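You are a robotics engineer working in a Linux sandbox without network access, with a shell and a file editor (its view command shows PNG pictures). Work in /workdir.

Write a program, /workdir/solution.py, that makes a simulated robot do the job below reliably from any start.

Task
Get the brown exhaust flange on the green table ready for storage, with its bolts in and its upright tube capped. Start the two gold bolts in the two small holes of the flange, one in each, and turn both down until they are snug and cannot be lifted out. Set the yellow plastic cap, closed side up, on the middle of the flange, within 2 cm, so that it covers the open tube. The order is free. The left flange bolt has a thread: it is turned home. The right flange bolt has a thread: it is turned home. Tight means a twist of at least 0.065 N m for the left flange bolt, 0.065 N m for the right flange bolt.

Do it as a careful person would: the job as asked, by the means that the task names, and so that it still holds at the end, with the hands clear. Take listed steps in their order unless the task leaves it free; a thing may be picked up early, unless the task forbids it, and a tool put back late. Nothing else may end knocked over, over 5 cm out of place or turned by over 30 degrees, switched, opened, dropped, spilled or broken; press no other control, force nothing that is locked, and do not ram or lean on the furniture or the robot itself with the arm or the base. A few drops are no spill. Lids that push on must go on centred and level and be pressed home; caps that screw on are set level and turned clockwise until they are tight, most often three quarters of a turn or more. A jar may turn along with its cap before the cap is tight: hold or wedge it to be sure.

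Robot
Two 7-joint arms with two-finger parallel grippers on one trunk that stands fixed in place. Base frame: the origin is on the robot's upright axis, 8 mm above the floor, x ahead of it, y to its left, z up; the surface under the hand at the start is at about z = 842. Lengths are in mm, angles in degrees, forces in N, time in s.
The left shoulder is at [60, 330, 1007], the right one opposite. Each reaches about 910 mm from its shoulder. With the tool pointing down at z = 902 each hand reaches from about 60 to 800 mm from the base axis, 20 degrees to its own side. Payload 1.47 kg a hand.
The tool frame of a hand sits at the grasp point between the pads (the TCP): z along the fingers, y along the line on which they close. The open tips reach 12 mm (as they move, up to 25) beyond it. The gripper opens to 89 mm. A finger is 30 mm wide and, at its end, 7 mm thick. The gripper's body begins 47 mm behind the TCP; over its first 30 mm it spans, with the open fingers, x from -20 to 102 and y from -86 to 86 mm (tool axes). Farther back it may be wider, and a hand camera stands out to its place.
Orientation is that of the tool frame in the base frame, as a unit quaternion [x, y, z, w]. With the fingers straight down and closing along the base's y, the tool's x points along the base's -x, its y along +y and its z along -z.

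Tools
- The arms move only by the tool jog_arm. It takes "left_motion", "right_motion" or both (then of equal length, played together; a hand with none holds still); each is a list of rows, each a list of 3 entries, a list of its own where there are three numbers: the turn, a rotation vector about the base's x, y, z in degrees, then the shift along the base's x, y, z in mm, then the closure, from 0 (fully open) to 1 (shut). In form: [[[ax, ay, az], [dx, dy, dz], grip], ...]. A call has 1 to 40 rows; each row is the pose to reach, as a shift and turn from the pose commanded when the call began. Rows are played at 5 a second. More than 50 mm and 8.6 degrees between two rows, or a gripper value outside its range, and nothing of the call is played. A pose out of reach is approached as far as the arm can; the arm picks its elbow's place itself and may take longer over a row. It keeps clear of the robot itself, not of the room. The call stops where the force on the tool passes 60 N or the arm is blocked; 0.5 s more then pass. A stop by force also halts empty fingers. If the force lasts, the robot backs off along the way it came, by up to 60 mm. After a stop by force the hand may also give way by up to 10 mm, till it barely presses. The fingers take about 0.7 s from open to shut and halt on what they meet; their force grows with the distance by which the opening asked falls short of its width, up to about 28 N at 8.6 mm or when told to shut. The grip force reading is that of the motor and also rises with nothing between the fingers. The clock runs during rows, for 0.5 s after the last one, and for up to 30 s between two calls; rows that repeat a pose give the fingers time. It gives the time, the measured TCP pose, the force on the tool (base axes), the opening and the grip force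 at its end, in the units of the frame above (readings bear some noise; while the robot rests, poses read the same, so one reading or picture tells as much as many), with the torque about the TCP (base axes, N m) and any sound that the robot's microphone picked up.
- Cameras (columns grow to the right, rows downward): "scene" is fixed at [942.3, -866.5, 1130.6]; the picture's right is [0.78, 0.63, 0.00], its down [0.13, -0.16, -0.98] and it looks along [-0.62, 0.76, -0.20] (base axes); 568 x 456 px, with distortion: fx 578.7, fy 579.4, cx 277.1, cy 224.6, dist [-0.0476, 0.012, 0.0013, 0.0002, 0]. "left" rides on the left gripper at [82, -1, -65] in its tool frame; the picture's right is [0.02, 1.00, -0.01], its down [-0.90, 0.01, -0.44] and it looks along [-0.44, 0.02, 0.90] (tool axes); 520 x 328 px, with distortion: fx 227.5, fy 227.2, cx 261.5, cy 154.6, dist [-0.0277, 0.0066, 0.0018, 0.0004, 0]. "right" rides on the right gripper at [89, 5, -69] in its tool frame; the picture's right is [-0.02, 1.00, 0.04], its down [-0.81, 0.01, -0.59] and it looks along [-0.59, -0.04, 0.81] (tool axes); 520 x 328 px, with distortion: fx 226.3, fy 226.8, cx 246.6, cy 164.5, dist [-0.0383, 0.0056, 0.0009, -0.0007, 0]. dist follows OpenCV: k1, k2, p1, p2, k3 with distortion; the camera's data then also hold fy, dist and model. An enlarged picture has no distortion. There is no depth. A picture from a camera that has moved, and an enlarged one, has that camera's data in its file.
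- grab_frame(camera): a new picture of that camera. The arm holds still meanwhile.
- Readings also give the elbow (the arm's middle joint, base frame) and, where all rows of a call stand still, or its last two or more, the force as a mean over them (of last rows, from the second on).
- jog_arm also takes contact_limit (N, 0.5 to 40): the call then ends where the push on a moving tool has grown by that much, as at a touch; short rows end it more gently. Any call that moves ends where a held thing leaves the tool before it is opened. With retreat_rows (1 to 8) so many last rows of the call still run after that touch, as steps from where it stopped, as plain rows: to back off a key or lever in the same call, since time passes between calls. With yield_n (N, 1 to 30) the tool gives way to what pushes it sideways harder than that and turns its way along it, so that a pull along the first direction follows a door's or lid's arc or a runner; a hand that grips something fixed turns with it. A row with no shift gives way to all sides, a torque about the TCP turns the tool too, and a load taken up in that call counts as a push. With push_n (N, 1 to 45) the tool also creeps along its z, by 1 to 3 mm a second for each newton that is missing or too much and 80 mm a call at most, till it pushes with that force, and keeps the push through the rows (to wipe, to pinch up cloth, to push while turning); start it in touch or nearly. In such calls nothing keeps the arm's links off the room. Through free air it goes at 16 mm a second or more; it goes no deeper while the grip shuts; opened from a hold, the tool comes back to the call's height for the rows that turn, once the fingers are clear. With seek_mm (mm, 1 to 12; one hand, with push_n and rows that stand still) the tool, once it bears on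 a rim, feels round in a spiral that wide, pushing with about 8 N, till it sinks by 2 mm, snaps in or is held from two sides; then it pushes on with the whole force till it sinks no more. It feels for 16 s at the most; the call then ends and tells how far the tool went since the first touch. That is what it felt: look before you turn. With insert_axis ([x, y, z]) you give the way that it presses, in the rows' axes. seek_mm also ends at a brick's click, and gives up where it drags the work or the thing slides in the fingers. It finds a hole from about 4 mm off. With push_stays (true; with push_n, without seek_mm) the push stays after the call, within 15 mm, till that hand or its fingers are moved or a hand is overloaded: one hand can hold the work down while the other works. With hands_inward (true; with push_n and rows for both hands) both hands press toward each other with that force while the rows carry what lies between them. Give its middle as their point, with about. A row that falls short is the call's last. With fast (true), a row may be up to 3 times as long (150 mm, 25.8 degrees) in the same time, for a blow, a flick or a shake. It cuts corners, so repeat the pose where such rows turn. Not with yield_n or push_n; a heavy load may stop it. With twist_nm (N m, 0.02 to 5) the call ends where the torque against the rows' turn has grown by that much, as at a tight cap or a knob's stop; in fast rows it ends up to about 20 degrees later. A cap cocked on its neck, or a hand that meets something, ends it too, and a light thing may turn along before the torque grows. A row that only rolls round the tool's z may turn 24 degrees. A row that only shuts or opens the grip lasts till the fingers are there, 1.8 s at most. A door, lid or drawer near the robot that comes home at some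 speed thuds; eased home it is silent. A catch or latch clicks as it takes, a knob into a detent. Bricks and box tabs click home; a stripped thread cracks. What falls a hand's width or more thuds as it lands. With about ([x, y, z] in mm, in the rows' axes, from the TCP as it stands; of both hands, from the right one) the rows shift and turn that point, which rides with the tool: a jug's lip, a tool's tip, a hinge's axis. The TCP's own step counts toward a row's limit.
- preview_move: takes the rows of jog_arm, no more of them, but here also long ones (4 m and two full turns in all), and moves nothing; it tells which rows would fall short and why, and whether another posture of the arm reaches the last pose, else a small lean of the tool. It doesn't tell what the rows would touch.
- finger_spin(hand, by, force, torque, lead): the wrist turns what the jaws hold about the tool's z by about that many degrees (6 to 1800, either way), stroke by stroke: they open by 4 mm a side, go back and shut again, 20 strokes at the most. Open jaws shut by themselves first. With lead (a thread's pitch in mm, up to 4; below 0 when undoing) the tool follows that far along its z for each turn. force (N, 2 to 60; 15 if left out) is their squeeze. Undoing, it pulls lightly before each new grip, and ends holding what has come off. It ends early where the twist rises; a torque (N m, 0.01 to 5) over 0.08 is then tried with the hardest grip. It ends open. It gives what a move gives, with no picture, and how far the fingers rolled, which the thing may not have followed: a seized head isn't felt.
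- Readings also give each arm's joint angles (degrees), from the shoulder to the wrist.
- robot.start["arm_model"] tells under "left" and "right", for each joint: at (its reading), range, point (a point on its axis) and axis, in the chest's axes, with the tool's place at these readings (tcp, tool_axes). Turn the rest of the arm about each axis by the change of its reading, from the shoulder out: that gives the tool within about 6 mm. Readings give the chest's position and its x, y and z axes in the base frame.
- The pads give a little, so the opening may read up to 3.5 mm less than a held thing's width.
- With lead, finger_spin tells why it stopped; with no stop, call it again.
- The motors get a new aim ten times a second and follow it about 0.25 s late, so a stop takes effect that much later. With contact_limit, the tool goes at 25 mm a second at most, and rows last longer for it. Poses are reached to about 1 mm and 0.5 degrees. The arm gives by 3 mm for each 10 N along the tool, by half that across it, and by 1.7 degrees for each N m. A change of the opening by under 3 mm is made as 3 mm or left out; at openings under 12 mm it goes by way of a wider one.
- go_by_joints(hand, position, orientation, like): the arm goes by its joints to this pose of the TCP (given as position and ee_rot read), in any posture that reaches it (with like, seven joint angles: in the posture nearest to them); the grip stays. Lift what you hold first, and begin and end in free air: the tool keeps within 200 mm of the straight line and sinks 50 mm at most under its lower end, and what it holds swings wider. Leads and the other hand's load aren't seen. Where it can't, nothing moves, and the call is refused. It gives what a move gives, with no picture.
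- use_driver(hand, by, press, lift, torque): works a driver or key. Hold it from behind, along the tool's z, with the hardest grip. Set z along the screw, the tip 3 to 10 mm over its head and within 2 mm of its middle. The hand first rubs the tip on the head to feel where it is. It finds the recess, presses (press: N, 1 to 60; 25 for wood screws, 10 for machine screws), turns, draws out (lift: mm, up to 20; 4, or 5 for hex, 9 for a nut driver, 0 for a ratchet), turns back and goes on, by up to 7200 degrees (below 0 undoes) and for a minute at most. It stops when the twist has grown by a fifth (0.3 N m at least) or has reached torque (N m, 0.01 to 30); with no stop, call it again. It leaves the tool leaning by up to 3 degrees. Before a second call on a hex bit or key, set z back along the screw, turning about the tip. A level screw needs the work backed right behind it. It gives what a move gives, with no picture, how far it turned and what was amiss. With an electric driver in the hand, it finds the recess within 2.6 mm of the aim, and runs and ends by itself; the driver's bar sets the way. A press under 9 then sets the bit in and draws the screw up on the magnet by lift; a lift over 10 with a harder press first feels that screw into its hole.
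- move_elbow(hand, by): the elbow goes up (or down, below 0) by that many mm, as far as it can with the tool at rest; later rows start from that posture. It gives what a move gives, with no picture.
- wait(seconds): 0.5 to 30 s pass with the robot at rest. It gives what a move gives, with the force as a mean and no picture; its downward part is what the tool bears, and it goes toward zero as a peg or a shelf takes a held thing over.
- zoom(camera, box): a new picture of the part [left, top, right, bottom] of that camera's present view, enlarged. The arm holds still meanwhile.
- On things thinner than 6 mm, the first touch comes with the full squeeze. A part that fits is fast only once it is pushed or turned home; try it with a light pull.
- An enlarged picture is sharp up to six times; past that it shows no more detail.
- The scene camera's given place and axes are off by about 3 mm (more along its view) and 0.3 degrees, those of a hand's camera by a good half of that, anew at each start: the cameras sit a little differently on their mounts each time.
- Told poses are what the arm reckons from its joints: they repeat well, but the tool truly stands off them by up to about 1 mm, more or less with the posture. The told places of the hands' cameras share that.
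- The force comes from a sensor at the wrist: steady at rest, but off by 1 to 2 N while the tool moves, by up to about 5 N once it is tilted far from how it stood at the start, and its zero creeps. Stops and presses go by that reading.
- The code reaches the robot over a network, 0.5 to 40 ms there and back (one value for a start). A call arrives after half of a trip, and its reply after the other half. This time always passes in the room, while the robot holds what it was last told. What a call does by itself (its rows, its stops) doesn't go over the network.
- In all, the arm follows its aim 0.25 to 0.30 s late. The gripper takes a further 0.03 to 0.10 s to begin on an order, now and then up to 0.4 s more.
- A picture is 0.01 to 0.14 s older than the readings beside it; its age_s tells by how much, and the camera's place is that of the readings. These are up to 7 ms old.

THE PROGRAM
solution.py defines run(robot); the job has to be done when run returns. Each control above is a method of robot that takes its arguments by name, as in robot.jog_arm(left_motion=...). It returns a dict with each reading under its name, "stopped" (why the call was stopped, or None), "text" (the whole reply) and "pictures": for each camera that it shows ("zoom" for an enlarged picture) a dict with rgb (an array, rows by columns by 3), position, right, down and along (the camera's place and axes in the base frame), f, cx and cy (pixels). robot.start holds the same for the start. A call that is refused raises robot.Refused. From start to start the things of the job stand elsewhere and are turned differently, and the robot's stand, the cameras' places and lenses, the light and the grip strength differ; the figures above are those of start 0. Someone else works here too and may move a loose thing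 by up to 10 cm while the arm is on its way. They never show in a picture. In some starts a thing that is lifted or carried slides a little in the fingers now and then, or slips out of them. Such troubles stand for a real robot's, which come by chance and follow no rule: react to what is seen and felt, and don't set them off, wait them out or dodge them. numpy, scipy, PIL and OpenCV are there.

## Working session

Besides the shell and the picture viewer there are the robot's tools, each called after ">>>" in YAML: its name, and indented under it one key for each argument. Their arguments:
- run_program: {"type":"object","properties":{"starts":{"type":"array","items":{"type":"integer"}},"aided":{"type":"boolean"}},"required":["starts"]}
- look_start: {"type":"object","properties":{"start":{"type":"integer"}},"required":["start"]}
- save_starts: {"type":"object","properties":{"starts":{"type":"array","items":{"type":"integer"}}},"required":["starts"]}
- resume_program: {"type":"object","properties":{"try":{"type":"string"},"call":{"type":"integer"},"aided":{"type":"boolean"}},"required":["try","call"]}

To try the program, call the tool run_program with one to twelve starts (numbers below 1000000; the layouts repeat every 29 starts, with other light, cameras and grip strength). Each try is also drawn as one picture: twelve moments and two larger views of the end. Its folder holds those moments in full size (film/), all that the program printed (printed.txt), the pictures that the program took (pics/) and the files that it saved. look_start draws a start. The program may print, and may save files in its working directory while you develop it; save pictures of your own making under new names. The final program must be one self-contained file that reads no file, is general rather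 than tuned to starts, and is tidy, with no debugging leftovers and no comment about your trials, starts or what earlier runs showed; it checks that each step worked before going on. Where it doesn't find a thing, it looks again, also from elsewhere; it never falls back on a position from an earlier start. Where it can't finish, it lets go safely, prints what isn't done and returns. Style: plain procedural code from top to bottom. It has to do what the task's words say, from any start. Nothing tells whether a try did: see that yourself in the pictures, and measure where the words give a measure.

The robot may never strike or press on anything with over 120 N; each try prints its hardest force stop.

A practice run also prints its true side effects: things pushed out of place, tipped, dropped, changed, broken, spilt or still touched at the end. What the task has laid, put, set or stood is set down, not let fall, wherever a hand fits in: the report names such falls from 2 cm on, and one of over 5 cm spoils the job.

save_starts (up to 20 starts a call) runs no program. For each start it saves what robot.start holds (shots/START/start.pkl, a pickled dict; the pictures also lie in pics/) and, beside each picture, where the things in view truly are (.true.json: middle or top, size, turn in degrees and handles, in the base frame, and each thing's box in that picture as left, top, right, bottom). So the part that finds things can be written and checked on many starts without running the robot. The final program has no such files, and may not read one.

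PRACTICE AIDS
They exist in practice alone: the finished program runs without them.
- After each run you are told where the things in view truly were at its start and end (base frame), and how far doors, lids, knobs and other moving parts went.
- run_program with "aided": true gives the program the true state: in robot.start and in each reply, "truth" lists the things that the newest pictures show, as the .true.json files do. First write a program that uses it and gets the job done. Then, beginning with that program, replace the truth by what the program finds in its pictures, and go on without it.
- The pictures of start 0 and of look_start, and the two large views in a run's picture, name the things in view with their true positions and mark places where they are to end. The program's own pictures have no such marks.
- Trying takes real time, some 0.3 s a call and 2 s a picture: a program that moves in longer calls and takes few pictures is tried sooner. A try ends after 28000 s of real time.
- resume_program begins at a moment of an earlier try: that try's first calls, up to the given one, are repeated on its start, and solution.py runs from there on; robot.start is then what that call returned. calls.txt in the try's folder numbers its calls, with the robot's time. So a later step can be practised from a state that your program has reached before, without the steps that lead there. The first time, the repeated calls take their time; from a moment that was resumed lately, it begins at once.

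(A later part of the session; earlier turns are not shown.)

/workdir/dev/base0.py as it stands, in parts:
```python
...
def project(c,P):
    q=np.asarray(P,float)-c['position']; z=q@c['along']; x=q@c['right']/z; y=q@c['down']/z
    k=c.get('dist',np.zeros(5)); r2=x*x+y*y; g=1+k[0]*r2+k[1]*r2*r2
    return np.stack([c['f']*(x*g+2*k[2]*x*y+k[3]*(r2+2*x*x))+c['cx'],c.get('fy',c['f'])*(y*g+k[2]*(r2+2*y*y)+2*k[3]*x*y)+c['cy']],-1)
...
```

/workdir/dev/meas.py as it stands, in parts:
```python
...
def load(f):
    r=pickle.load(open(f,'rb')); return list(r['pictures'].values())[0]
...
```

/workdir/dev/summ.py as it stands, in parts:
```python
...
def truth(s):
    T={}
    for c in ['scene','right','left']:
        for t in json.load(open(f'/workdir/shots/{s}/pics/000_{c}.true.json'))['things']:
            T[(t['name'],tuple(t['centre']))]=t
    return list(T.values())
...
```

>>> run_program:
  starts: [1,4,5,7,12,13,21,23,24,25]
  aided: true

```text
start 1: the program ran to its end; ended at 44 s after 47 calls; force stops 0; side effects: none; picture: runs/008_start1/film.png
truly, at the start (base frame, mm): exhaust flange middle [641.0, -59.0, 881.0], turned 22.0 degrees; reservoir cap middle [606.0, -434.0, 862.0], turned -115.0 degrees; fourth spark plug middle [508.0, -351.0, 991.0], turned 46.0 degrees; third spark plug middle [444.0, -417.0, 991.0], turned 46.0 degrees; second spark plug middle [380.0, -483.0, 991.0], turned 46.0 degrees; cylinder head middle [384.0, -422.0, 916.0], turned 46.0 degrees; left flange bolt middle [509.0, -165.0, 869.0], turned -41.0 degrees; first spark plug middle [316.0, -549.0, 991.0], turned 46.0 degrees; right flange bolt middle [683.0, -225.0, 869.0], turned -41.0 degrees; bucket tappet middle [528.0, -622.0, 869.0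], turned 90.0 degrees; bolt dish middle [687.0, -517.0, 863.0], turned 58.0 degrees; m-ten bolt middle [753.0, -413.0, 872.0], turned 22.0 degrees; feeler gauge middle [744.0, 1.0, 859.0], turned -28.0 degrees; bucket tappet middle [533.0, -671.0, 869.0], turned 93.0 degrees; m-ten bolt middle [804.0, -374.0, 872.0], turned 20.0 degrees
truly, at the end (base frame, mm): exhaust flange middle [641.0, -59.0, 881.0], turned 22.0 degrees; reservoir cap middle [606.0, -434.0, 862.0], turned -115.0 degrees; fourth spark plug middle [508.0, -351.0, 991.0], turned 46.0 degrees; third spark plug middle [444.0, -417.0, 991.0], turned 46.0 degrees; bolt dish middle [687.0, -517.0, 863.0], turned 58.0 degrees; m-ten bolt middle [753.0, -413.0, 872.0], turned 22.0 degrees; second spark plug middle [380.0, -483.0, 991.0], turned 46.0 degrees; cylinder head middle [384.0, -422.0, 916.0], turned 46.0 degrees; m-ten bolt middle [795.0, -457.0, 872.0], turned 15.0 degrees; bucket tappet middle [528.0, -622.0, 869.0], turned 90.0 degrees; m-ten bolt middle [804.0, -374.0, 872.0], turned 20.0 degrees; right flange bolt middle [683.0, -225.0, 869.0], turned -41.0 degrees; m-ten bolt middle [825.0, -420.0, 872.0], turned 89.0 degrees; bucket tappet middle [533.0, -671.0, 869.0], turned 93.0 degrees; first spark plug middle [316.0, -549.0, 991.0], turned 46.0 degrees; left flange bolt middle [509.0, -165.0, 869.0], turned -41.0 degrees

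start 4: the program ran to its end; ended at 44 s after 46 calls; force stops 0; side effects: none; picture: runs/008_start4/film.png
truly, at the start (base frame, mm): exhaust flange middle [391.0, -445.0, 868.0], turned -154.0 degrees; reservoir cap middle [261.0, -747.0, 849.0], turned -80.0 degrees; fourth spark plug middle [189.0, -576.0, 978.0], turned 22.0 degrees; left flange bolt middle [266.0, -459.0, 856.0], turned -85.0 degrees; right flange bolt middle [352.0, -621.0, 856.0], turned -85.0 degrees; third spark plug middle [104.0, -610.0, 978.0], turned 22.0 degrees; feeler gauge middle [621.0, -587.0, 846.0], turned 74.0 degrees; connecting rod middle [544.0, -694.0, 852.0], turned -24.0 degrees; cylinder head middle [46.0, -590.0, 903.0], turned 22.0 degrees; bearing shell middle [665.0, -398.0, 851.0], turned 48.0 degrees; second spark plug middle [18.0, -645.0, 978.0], turned 22.0 degrees; m-ten bolt middle [338.0, -809.0, 859.0], turned -51.0 degrees; m-ten bolt middle [283.0, -807.0, 859.0], turned -25.0 degrees
truly, at the end (base frame, mm): exhaust flange middle [391.0, -445.0, 868.0], turned -154.0 degrees; reservoir cap middle [261.0, -747.0, 849.0], turned -80.0 degrees; m-ten bolt middle [283.0, -807.0, 859.0], turned -25.0 degrees; fourth spark plug middle [189.0, -576.0, 978.0], turned 22.0 degrees; m-ten bolt middle [338.0, -809.0, 859.0], turned -51.0 degrees; third spark plug middle [104.0, -610.0, 978.0], turned 22.0 degrees; m-ten bolt middle [277.0, -873.0, 859.0], turned -15.0 degrees; m-ten bolt middle [333.0, -874.0, 859.0], turned 48.0 degrees; right flange bolt middle [352.0, -621.0, 856.0], turned -85.0 degrees; bolt dish middle [145.0, -841.0, 849.0], turned -10.0 degrees; second spark plug middle [18.0, -645.0, 978.0], turned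 22.0 degrees; cylinder head middle [46.0, -590.0, 903.0], turned 22.0 degrees; left flange bolt middle [266.0, -459.0, 856.0], turned -85.0 degrees; connecting rod middle [544.0, -694.0, 852.0], turned -24.0 degrees; first spark plug middle [-67.0, -679.0, 978.0], turned 22.0 degrees; bucket tappet middle [-10.0, -878.0, 856.0], turned 40.0 degrees

start 5: the program ran to its end; ended at 40 s after 46 calls; force stops 0; side effects: none; picture: runs/008_start5/film.png
truly, at the start (base frame, mm): exhaust flange middle [702.0, -109.0, 876.0], turned -36.0 degrees; reservoir cap middle [613.0, -186.0, 857.0], turned -23.0 degrees; third spark plug middle [529.0, -459.0, 986.0], turned 23.0 degrees; second spark plug middle [445.0, -495.0, 986.0], turned 23.0 degrees; cylinder head middle [471.0, -440.0, 911.0], turned 23.0 degrees; fourth spark plug middle [614.0, -423.0, 986.0], turned 23.0 degrees; left flange bolt middle [543.0, -205.0, 864.0], turned -43.0 degrees; first spark plug middle [360.0, -532.0, 986.0], turned 23.0 degrees; right flange bolt middle [716.0, -269.0, 864.0], turned -43.0 degrees; bearing shell middle [767.0, 47.0, 858.0], turned 45.0 degrees
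truly, at the end (base frame, mm): exhaust flange middle [702.0, -109.0, 876.0], turned -36.0 degrees; reservoir cap middle [608.0, -110.0, 857.0], turned -23.0 degrees; left flange bolt middle [543.0, -205.0, 864.0], turned -43.0 degrees; right flange bolt middle [716.0, -269.0, 864.0], turned -43.0 degrees; fourth spark plug middle [614.0, -423.0, 986.0], turned 23.0 degrees; third spark plug middle [529.0, -459.0, 986.0], turned 23.0 degrees; connecting rod middle [850.0, -269.0, 860.0], turned 93.0 degrees; cylinder head middle [471.0, -440.0, 911.0], turned 23.0 degrees; feeler gauge middle [859.0, -77.0, 854.0], turned 98.0 degrees; bearing shell middle [767.0, 47.0, 858.0], turned 45.0 degrees; second spark plug middle [445.0, -495.0, 986.0], turned 23.0 degrees; m-ten bolt middle [820.0, -434.0, 867.0], turned 71.0 degrees; m-ten bolt middle [796.0, -472.0, 867.0], turned 14.0 degrees; m-ten bolt middle [871.0, -465.0, 867.0], turned 75.0 degrees; m-ten bolt middle [839.0, -504.0, 867.0], turned 99.0 degrees; bolt dish middle [718.0, -557.0, 857.0], turned 24.0 degrees
moved reservoir cap [ 613. -186.  857.] [612.0, -171.0, 857.0]

start 7: the program ran to its end; ended at 41 s after 42 calls; force stops 0; side effects: none; picture: runs/008_start7/film.png
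truly, at the start (base frame, mm): exhaust flange middle [573.0, 123.0, 876.0], turned 78.0 degrees; reservoir cap middle [768.0, -1.0, 856.0], turned 176.0 degrees; fourth spark plug middle [610.0, -159.0, 985.0], turned 90.0 degrees; third spark plug middle [610.0, -251.0, 985.0], turned 90.0 degrees; left flange bolt middle [513.0, -24.0, 864.0], turned -5.0 degrees; cylinder head middle [570.0, -297.0, 911.0], turned 90.0 degrees; second spark plug middle [610.0, -343.0, 985.0], turned 90.0 degrees; feeler gauge middle [628.0, 242.0, 854.0], turned 165.0 degrees
truly, at the end (base frame, mm): exhaust flange middle [573.0, 123.0, 876.0], turned 78.0 degrees; reservoir cap middle [768.0, -1.0, 856.0], turned 176.0 degrees; right flange bolt middle [689.0, 31.0, 864.0], turned -5.0 degrees; left flange bolt middle [513.0, -24.0, 864.0], turned -5.0 degrees; fourth spark plug middle [610.0, -159.0, 985.0], turned 90.0 degrees; feeler gauge middle [628.0, 242.0, 854.0], turned 165.0 degrees; connecting rod middle [766.0, 224.0, 859.0], turned 98.0 degrees; m-ten bolt middle [863.0, -27.0, 866.0], turned 63.0 degrees; second spark plug middle [610.0, -343.0, 985.0], turned 90.0 degrees; third spark plug middle [610.0, -251.0, 985.0], turned 90.0 degrees; m-ten bolt middle [862.0, -74.0, 866.0], turned 37.0 degrees; first spark plug middle [610.0, -435.0, 985.0], turned 90.0 degrees; cylinder head middle [570.0, -297.0, 911.0], turned 90.0 degrees; m-ten bolt middle [921.0, -31.0, 866.0], turned 39.0 degrees; m-ten bolt middle [931.0, -75.0, 866.0], turned 67.0 degrees; spanner middle [973.0, 148.0, 851.0], turned 142.0 degrees

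start 12: the program ran to its end; ended at 42 s after 46 calls; force stops 0; side effects: none; picture: runs/008_start12/film.png
truly, at the start (base frame, mm): exhaust flange middle [597.0, -259.0, 877.0], turned 51.0 degrees; reservoir cap middle [607.0, -452.0, 857.0], turned -86.0 degrees; third spark plug middle [354.0, -467.0, 986.0], turned 42.0 degrees; second spark plug middle [286.0, -528.0, 986.0], turned 42.0 degrees; fourth spark plug middle [422.0, -405.0, 986.0], turned 42.0 degrees; first spark plug middle [218.0, -590.0, 986.0], turned 42.0 degrees; cylinder head middle [293.0, -468.0, 912.0], turned 42.0 degrees; left flange bolt middle [456.0, -271.0, 865.0], turned -51.0 degrees; bucket tappet middle [381.0, -742.0, 864.0], turned 90.0 degrees; bolt dish middle [563.0, -639.0, 858.0], turned 24.0 degrees; right flange bolt middle [617.0, -360.0, 865.0], turned -51.0 degrees; bucket tappet middle [385.0, -791.0, 864.0], turned 93.0 degrees; m-ten bolt middle [658.0, -556.0, 867.0], turned 36.0 degrees; bearing shell middle [750.0, -69.0, 859.0], turned 0.0 degrees; tappet tray middle [337.0, -814.0, 860.0], turned 92.0 degrees
truly, at the end (base frame, mm): exhaust flange middle [597.0, -259.0, 877.0], turned 51.0 degrees; reservoir cap middle [607.0, -452.0, 857.0], turned -86.0 degrees; fourth spark plug middle [422.0, -405.0, 986.0], turned 42.0 degrees; right flange bolt middle [617.0, -360.0, 865.0], turned -51.0 degrees; m-ten bolt middle [658.0, -556.0, 867.0], turned 36.0 degrees; m-ten bolt middle [709.0, -542.0, 867.0], turned 95.0 degrees; m-ten bolt middle [696.0, -594.0, 867.0], turned 63.0 degrees; third spark plug middle [354.0, -467.0, 986.0], turned 42.0 degrees; m-ten bolt middle [740.0, -581.0, 867.0], turned -7.0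 degrees; bolt dish middle [563.0, -639.0, 858.0], turned 24.0 degrees; connecting rod middle [768.0, -313.0, 860.0], turned 41.0 degrees; left flange bolt middle [456.0, -271.0, 865.0], turned -51.0 degrees; second spark plug middle [286.0, -528.0, 986.0], turned 42.0 degrees; spanner middle [879.0, -469.0, 852.0], turned 28.0 degrees; cylinder head middle [293.0, -468.0, 912.0], turned 42.0 degrees; feeler gauge middle [813.0, -159.0, 855.0], turned 108.0 degrees

start 13: the program ran to its end; ended at 41 s after 47 calls; force stops 0; side effects: none; picture: runs/008_start13/film.png
truly, at the start (base frame, mm): exhaust flange middle [584.0, -99.0, 883.0], turned -169.0 degrees; reservoir cap middle [669.0, -234.0, 864.0], turned -49.0 degrees; left flange bolt middle [477.0, -225.0, 871.0], turned -42.0 degrees; third spark plug middle [516.0, -471.0, 993.0], turned 38.0 degrees; cylinder head middle [455.0, -467.0, 918.0], turned 38.0 degrees; second spark plug middle [443.0, -527.0, 993.0], turned 38.0 degrees; fourth spark plug middle [589.0, -415.0, 993.0], turned 38.0 degrees; first spark plug middle [370.0, -583.0, 993.0], turned 38.0 degrees; right flange bolt middle [650.0, -288.0, 871.0], turned -42.0 degrees; bearing shell middle [719.0, 68.0, 866.0], turned 102.0 degrees
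truly, at the end (base frame, mm): exhaust flange middle [584.0, -99.0, 883.0], turned -169.0 degrees; reservoir cap middle [669.0, -234.0, 864.0], turned -49.0 degrees; right flange bolt middle [650.0, -288.0, 871.0], turned -42.0 degrees; fourth spark plug middle [589.0, -415.0, 993.0], turned 38.0 degrees; connecting rod middle [801.0, -268.0, 867.0], turned 66.0 degrees; left flange bolt middle [477.0, -225.0, 871.0], turned -42.0 degrees; third spark plug middle [516.0, -471.0, 993.0], turned 38.0 degrees; m-ten bolt middle [754.0, -448.0, 874.0], turned 10.0 degrees; m-ten bolt middle [716.0, -481.0, 874.0], turned 34.0 degrees; feeler gauge middle [813.0, -19.0, 862.0], turned -110.0 degrees; m-ten bolt middle [807.0, -472.0, 874.0], turned 3.0 degrees; cylinder head middle [455.0, -467.0, 918.0], turned 38.0 degrees; m-ten bolt middle [764.0, -522.0, 874.0], turned 77.0 degrees; bearing shell middle [719.0, 68.0, 866.0], turned 102.0 degrees; second spark plug middle [443.0, -527.0, 993.0], turned 38.0 degrees; spanner middle [994.0, -320.0, 859.0], turned 107.0 degrees

start 21: the program ran to its end; ended at 38 s after 46 calls; force stops 0; side effects: none; picture: runs/008_start21/film.png
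truly, at the start (base frame, mm): exhaust flange middle [110.0, 697.0, 880.0], turned 147.0 degrees; reservoir cap middle [341.0, 723.0, 861.0], turned -78.0 degrees; feeler gauge middle [13.0, 780.0, 859.0], turned -133.0 degrees; connecting rod middle [169.0, 820.0, 864.0], turned 129.0 degrees; right flange bolt middle [255.0, 711.0, 868.0], turned 48.0 degrees; bearing shell middle [-114.0, 783.0, 863.0], turned 130.0 degrees; left flange bolt middle [194.0, 537.0, 868.0], turned 48.0 degrees; fourth spark plug middle [351.0, 581.0, 990.0], turned 148.0 degrees; spanner middle [258.0, 955.0, 856.0], turned 124.0 degrees; m-ten bolt middle [405.0, 828.0, 871.0], turned 100.0 degrees; third spark plug middle [428.0, 532.0, 990.0], turned 148.0 degrees; shop rag middle [11.0, 1085.0, 854.0], its own corners [[149.0, 1127.0, 854.0], [-25.0, 1221.0, 854.0], [-120.0, 1047.0, 854.0], [53.0, 953.0, 854.0]], 100% lying open
truly, at the end (base frame, mm): exhaust flange middle [110.0, 697.0, 880.0], turned 147.0 degrees; reservoir cap middle [341.0, 723.0, 861.0], turned -78.0 degrees; fourth spark plug middle [351.0, 581.0, 990.0], turned 148.0 degrees; right flange bolt middle [255.0, 711.0, 868.0], turned 48.0 degrees; third spark plug middle [428.0, 532.0, 990.0], turned 148.0 degrees; m-ten bolt middle [405.0, 828.0, 871.0], turned 100.0 degrees; m-ten bolt middle [456.0, 796.0, 871.0], turned 122.0 degrees; m-ten bolt middle [444.0, 851.0, 871.0], turned 168.0 degrees; m-ten bolt middle [491.0, 833.0, 871.0], turned 180.0 degrees; connecting rod middle [169.0, 820.0, 864.0], turned 129.0 degrees; bolt dish middle [549.0, 715.0, 861.0], turned 152.0 degrees; left flange bolt middle [194.0, 537.0, 868.0], turned 48.0 degrees; second spark plug middle [506.0, 483.0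, 990.0], turned 148.0 degrees; cylinder head middle [446.0, 473.0, 915.0], turned 148.0 degrees; spanner middle [258.0, 955.0, 856.0], turned 124.0 degrees; first spark plug middle [584.0, 433.0, 990.0], turned 148.0 degrees

start 23: the program ran to its end; ended at 40 s after 46 calls; force stops 0; side effects: none; picture: runs/008_start23/film.png
truly, at the start (base frame, mm): exhaust flange middle [650.0, -116.0, 868.0], turned -42.0 degrees; reservoir cap middle [582.0, -460.0, 848.0], turned -157.0 degrees; fourth spark plug middle [493.0, -327.0, 978.0], turned 59.0 degrees; third spark plug middle [446.0, -407.0, 978.0], turned 59.0 degrees; second spark plug middle [399.0, -486.0, 978.0], turned 59.0 degrees; cylinder head middle [388.0, -426.0, 903.0], turned 59.0 degrees; left flange bolt middle [508.0, -187.0, 856.0], turned -45.0 degrees; first spark plug middle [352.0, -565.0, 978.0], turned 59.0 degrees; right flange bolt middle [678.0, -259.0, 856.0], turned -45.0 degrees; feeler gauge middle [742.0, -34.0, 846.0], turned 82.0 degrees
truly, at the end (base frame, mm): exhaust flange middle [650.0, -116.0, 868.0], turned -42.0 degrees; reservoir cap middle [632.0, -407.0, 848.0], turned -163.0 degrees; third spark plug middle [446.0, -407.0, 978.0], turned 59.0 degrees; fourth spark plug middle [493.0, -327.0, 978.0], turned 59.0 degrees; bolt dish middle [651.0, -554.0, 850.0], turned 37.0 degrees; m-ten bolt middle [735.0, -451.0, 859.0], turned 84.0 degrees; cylinder head middle [388.0, -426.0, 903.0], turned 59.0 degrees; first spark plug middle [352.0, -565.0, 978.0], turned 59.0 degrees; m-ten bolt middle [776.0, -418.0, 859.0], turned 45.0 degrees; m-ten bolt middle [786.0, -506.0, 859.0], turned 73.0 degrees; right flange bolt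 middle [678.0, -259.0, 856.0], turned -45.0 degrees; m-ten bolt middle [802.0, -454.0, 859.0], turned -3.0 degrees; left flange bolt middle [508.0, -187.0, 856.0], turned -45.0 degrees; tappet tray middle [527.0, -748.0, 851.0], turned 36.0 degrees; spanner middle [913.0, -296.0, 844.0], turned 20.0 degrees; connecting rod middle [866.0, -172.0, 851.0], turned 9.0 degrees
moved reservoir cap [ 582. -460.  848.] [595.0, -446.0, 848.0]

start 24: the program ran to its end; ended at 42 s after 42 calls; force stops 0; side effects: none; picture: runs/008_start24/film.png
truly, at the start (base frame, mm): exhaust flange middle [657.0, -112.0, 883.0], turned -65.0 degrees; reservoir cap middle [805.0, -373.0, 863.0], turned 24.0 degrees; fourth spark plug middle [545.0, -400.0, 992.0], turned 63.0 degrees; third spark plug middle [503.0, -482.0, 992.0], turned 63.0 degrees; left flange bolt middle [571.0, -201.0, 871.0], turned -43.0 degrees; cylinder head middle [446.0, -504.0, 918.0], turned 63.0 degrees; second spark plug middle [461.0, -564.0, 992.0], turned 63.0 degrees; first spark plug middle [419.0, -645.0, 992.0], turned 63.0 degrees; right flange bolt middle [743.0, -265.0, 871.0], turned -43.0 degrees
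truly, at the end (base frame, mm): exhaust flange middle [657.0, -112.0, 883.0], turned -65.0 degrees; reservoir cap middle [805.0, -373.0, 863.0], turned 24.0 degrees; fourth spark plug middle [545.0, -400.0, 992.0], turned 63.0 degrees; right flange bolt middle [743.0, -265.0, 871.0], turned -43.0 degrees; third spark plug middle [503.0, -482.0, 992.0], turned 63.0 degrees; m-ten bolt middle [814.0, -450.0, 873.0], turned 83.0 degrees; m-ten bolt middle [862.0, -427.0, 873.0], turned 87.0 degrees; left flange bolt middle [571.0, -201.0, 871.0], turned -43.0 degrees; bolt dish middle [727.0, -560.0, 864.0], turned 59.0 degrees; m-ten bolt middle [855.0, -502.0, 873.0], turned 103.0 degrees; m-ten bolt middle [894.0, -456.0, 873.0], turned -1.0 degrees; second spark plug middle [461.0, -564.0, 992.0], turned 63.0 degrees; connecting rod middle [861.0, -201.0, 866.0], turned 63.0 degrees; cylinder head middle [446.0, -504.0, 918.0], turned 63.0 degrees; feeler gauge middle [829.0, -90.0, 860.0], turned 89.0 degrees; spanner middle [1018.0, -350.0, 858.0], turned 83.0 degrees

start 25: the program ran to its end; ended at 43 s after 45 calls; force stops 0; side effects: none; picture: runs/008_start25/film.png
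truly, at the start (base frame, mm): exhaust flange middle [290.0, -604.0, 883.0], turned 85.0 degrees; reservoir cap middle [143.0, -870.0, 863.0], turned 75.0 degrees; fourth spark plug middle [40.0, -756.0, 992.0], turned -6.0 degrees; third spark plug middle [-52.0, -746.0, 992.0], turned -6.0 degrees; second spark plug middle [-143.0, -736.0, 992.0], turned -6.0 degrees; cylinder head middle [-93.0, -701.0, 918.0], turned -6.0 degrees; right flange bolt middle [190.0, -744.0, 871.0], turned -96.0 degrees; left flange bolt middle [139.0, -567.0, 871.0], turned -96.0 degrees; m-ten bolt middle [86.0, -923.0, 873.0], turned -66.0 degrees; m-ten bolt middle [133.0, -932.0, 873.0], turned 40.0 degrees; first spark plug middle [-234.0, -726.0, 992.0], turned -6.0 degrees; bolt dish middle [-57.0, -899.0, 865.0], turned -13.0 degrees; m-ten bolt middle [67.0, -973.0, 873.0], turned -63.0 degrees; m-ten bolt middle [124.0, -979.0, 873.0], turned -52.0 degrees; connecting rod middle [295.0, -884.0, 866.0], turned 42.0 degrees; feeler gauge middle [410.0, -748.0, 861.0], turned 61.0 degrees
truly, at the end (base frame, mm): exhaust flange middle [290.0, -604.0, 883.0], turned 85.0 degrees; reservoir cap middle [143.0, -870.0, 863.0], turned 75.0 degrees; fourth spark plug middle [40.0, -756.0, 992.0], turned -6.0 degrees; m-ten bolt middle [133.0, -932.0, 873.0], turned 40.0 degrees; m-ten bolt middle [86.0, -923.0, 873.0], turned -66.0 degrees; m-ten bolt middle [124.0, -979.0, 873.0], turned -52.0 degrees; right flange bolt middle [190.0, -744.0, 871.0], turned -96.0 degrees; m-ten bolt middle [67.0, -973.0, 873.0], turned -63.0 degrees; third spark plug middle [-52.0, -746.0, 992.0], turned -6.0 degrees; connecting rod middle [295.0, -884.0, 866.0], turned 42.0 degrees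; bolt dish middle [-57.0, -899.0, 865.0], turned -13.0 degrees; spanner middle [293.0, -1017.0, 859.0], turned -10.0 degrees; second spark plug middle [-143.0, -736.0, 992.0], turned -6.0 degrees; cylinder head middle [-93.0, -701.0, 918.0], turned -6.0 degrees; left flange bolt middle [139.0, -567.0, 871.0], turned -96.0 degrees; feeler gauge middle [410.0, -748.0, 861.0], turned 61.0 degrees
```

```bash
cd /workdir && mkdir -p src && cat > dev/data.py <<'E'
import pickle,glob,os,sys
import numpy as np
def pic(f):
    r=pickle.load(open(f,'rb')); p=list(r['pictures'].values())[0]; p['truth']=r.get('truth'); return p
def dataset(d):
    h,T,log=pickle.load(open(d+'/truth.pkl','rb'))
    g=lambda pat:[pic(f) for f in sorted(glob.glob(f'{d}/??_{pat}.pkl'))]
    st=pickle.load(open(glob.glob(d+'/??_start.pkl')[0],'rb'))
    T0=dict(T); T0.update({t['name']:t for t in st['truth']})
    return dict(name=d.split('start')[-1],h=h,T=T0,Tend=T,log=log,start=st,g=g,z0=T['exhaust flange']['foot_top_z'][0])
def alldata():
    return [dataset(os.path.dirname(f)) for f in sorted(glob.glob('/workdir/runs/*/truth.pkl'),key=lambda f:int(f.split('start')[-1].split('/')[0]))]
def tile(ims,cols):
    import cv2
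    ims=[cv2.cvtColor(i,cv2.COLOR_GRAY2RGB) if i.ndim==2 else i for i in ims]
    h=max(i.shape[0] for i in ims);w=max(i.shape[1] for i in ims)
    M=np.zeros((h*((len(ims)+cols-1)//cols),w*cols,3),np.uint8)
    for k,i in enumerate(ims): M[(k//cols)*h:(k//cols)*h+i.shape[0],(k%cols)*w:(k%cols)*w+i.shape[1]]=i
    cv2.imwrite('/workdir/dev/v.png',M[...,::-1])
E
cat > dev/hm.py <<'E'
from data import *
from base0 import project
import cv2,time
from scipy import ndimage as ndi
def finger_mask(c):
    H,W=c['rgb'].shape[:2]; return None
def sweep(views,centre,z0,cell=3,half=130):
    ax=(np.arange(2*half)-half)*cell
    X,Y=np.meshgrid(centre[0]+ax,centre[1]+ax,indexing='ij')
    L=[np.log(v['rgb'].astype(np.float32).mean(2)+12) for v in views]
    dark=np.max([v['rgb'].max(2) for v in views],0)<95
    own=ndi.binary_opening(dark,iterations=2); own[:100]=False
    own=np.maximum.accumulate(own,0); own[-45:]=True; own=ndi.binary_dilation(own,iterations=4)
    feats=[]
    for l in L:
        f=cv2.GaussianBlur(l,(0,0),.9)-cv2.GaussianBlur(l,(0,0),3); feats.append(np.dstack([np.tanh(f/.08)*~own,~own]).astype(np.float32))
    hs=np.arange(-30,185,5); S=[]
    box=lambda a:cv2.GaussianBlur(a,(0,0),2.5)
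    for h in hs:
        P=np.dstack([X,Y,np.full_like(X,z0+h)]); s=0;s2=0;n=0
        for v,f in zip(views,feats):
            u=project(v,P).astype(np.float32); u[((P-v['position'])@v['along'])<.45*np.linalg.norm(P-v['position'],axis=2)]=-9
            w=cv2.remap(f,u,None,cv2.INTER_LINEAR); s=s+w[...,0]; s2=s2+w[...,0]**2; n=n+w[...,1]
        S.append(box(s*s-s2)/(box(s2*np.maximum(n-1,0))+.04*n*np.maximum(n-1,0)+.3))
    return hs,np.array(S),X,Y
ims=[]
for D in alldata():
    t=time.time(); V=D['g']('sv'); c=np.mean([v['position'] for v in V],0)
    hs,S,X,Y=sweep(V,c,D['z0']); H=hs[S.argmax(0)]; conf=S.max(0)
    im=cv2.applyColorMap(np.uint8((H+30)*1.2),cv2.COLORMAP_TURBO)[...,::-1]*(conf>.4)[...,None]; im=np.ascontiguousarray(im.astype(np.uint8))
    for n in ('cylinder head','exhaust flange'):
        tt=D['T'][n]; y=np.radians(tt['yaw']); u=np.array([np.cos(y),np.sin(y)]); v=np.array([-u[1],u[0]]); m=np.array(tt['centre'][:2])
        cv2.polylines(im,[np.int32([((m+i*u*tt['size'][0]/2+j*v*tt['size'][1]/2-c[:2])/3+130)[::-1] for i,j in((1,1),(1,-1),(-1,-1),(-1,1))])],True,(255,255,255))
    ims.append(im); print(D['name'],round(time.time()-t,1),np.bincount(H[(conf>.5)&(H>70)]).argmax())
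tile(ims,5)
E
python3 dev/hm.py | tr '\n' ';'
```

```text
1 1.3 110;4 1.1 105;5 1.0 110;7 1.1 105;12 1.1 105;13 1.0 110;21 1.1 110;23 1.1 105;24 1.1 95;25 1.1 110;/workdir/dev/hm.py:22: RuntimeWarning: overflow encountered in cast
  u=project(v,P).astype(np.float32); u[((P-v['position'])@v['along'])<.45*np.linalg.norm(P-v['position'],axis=2)]=-9
```

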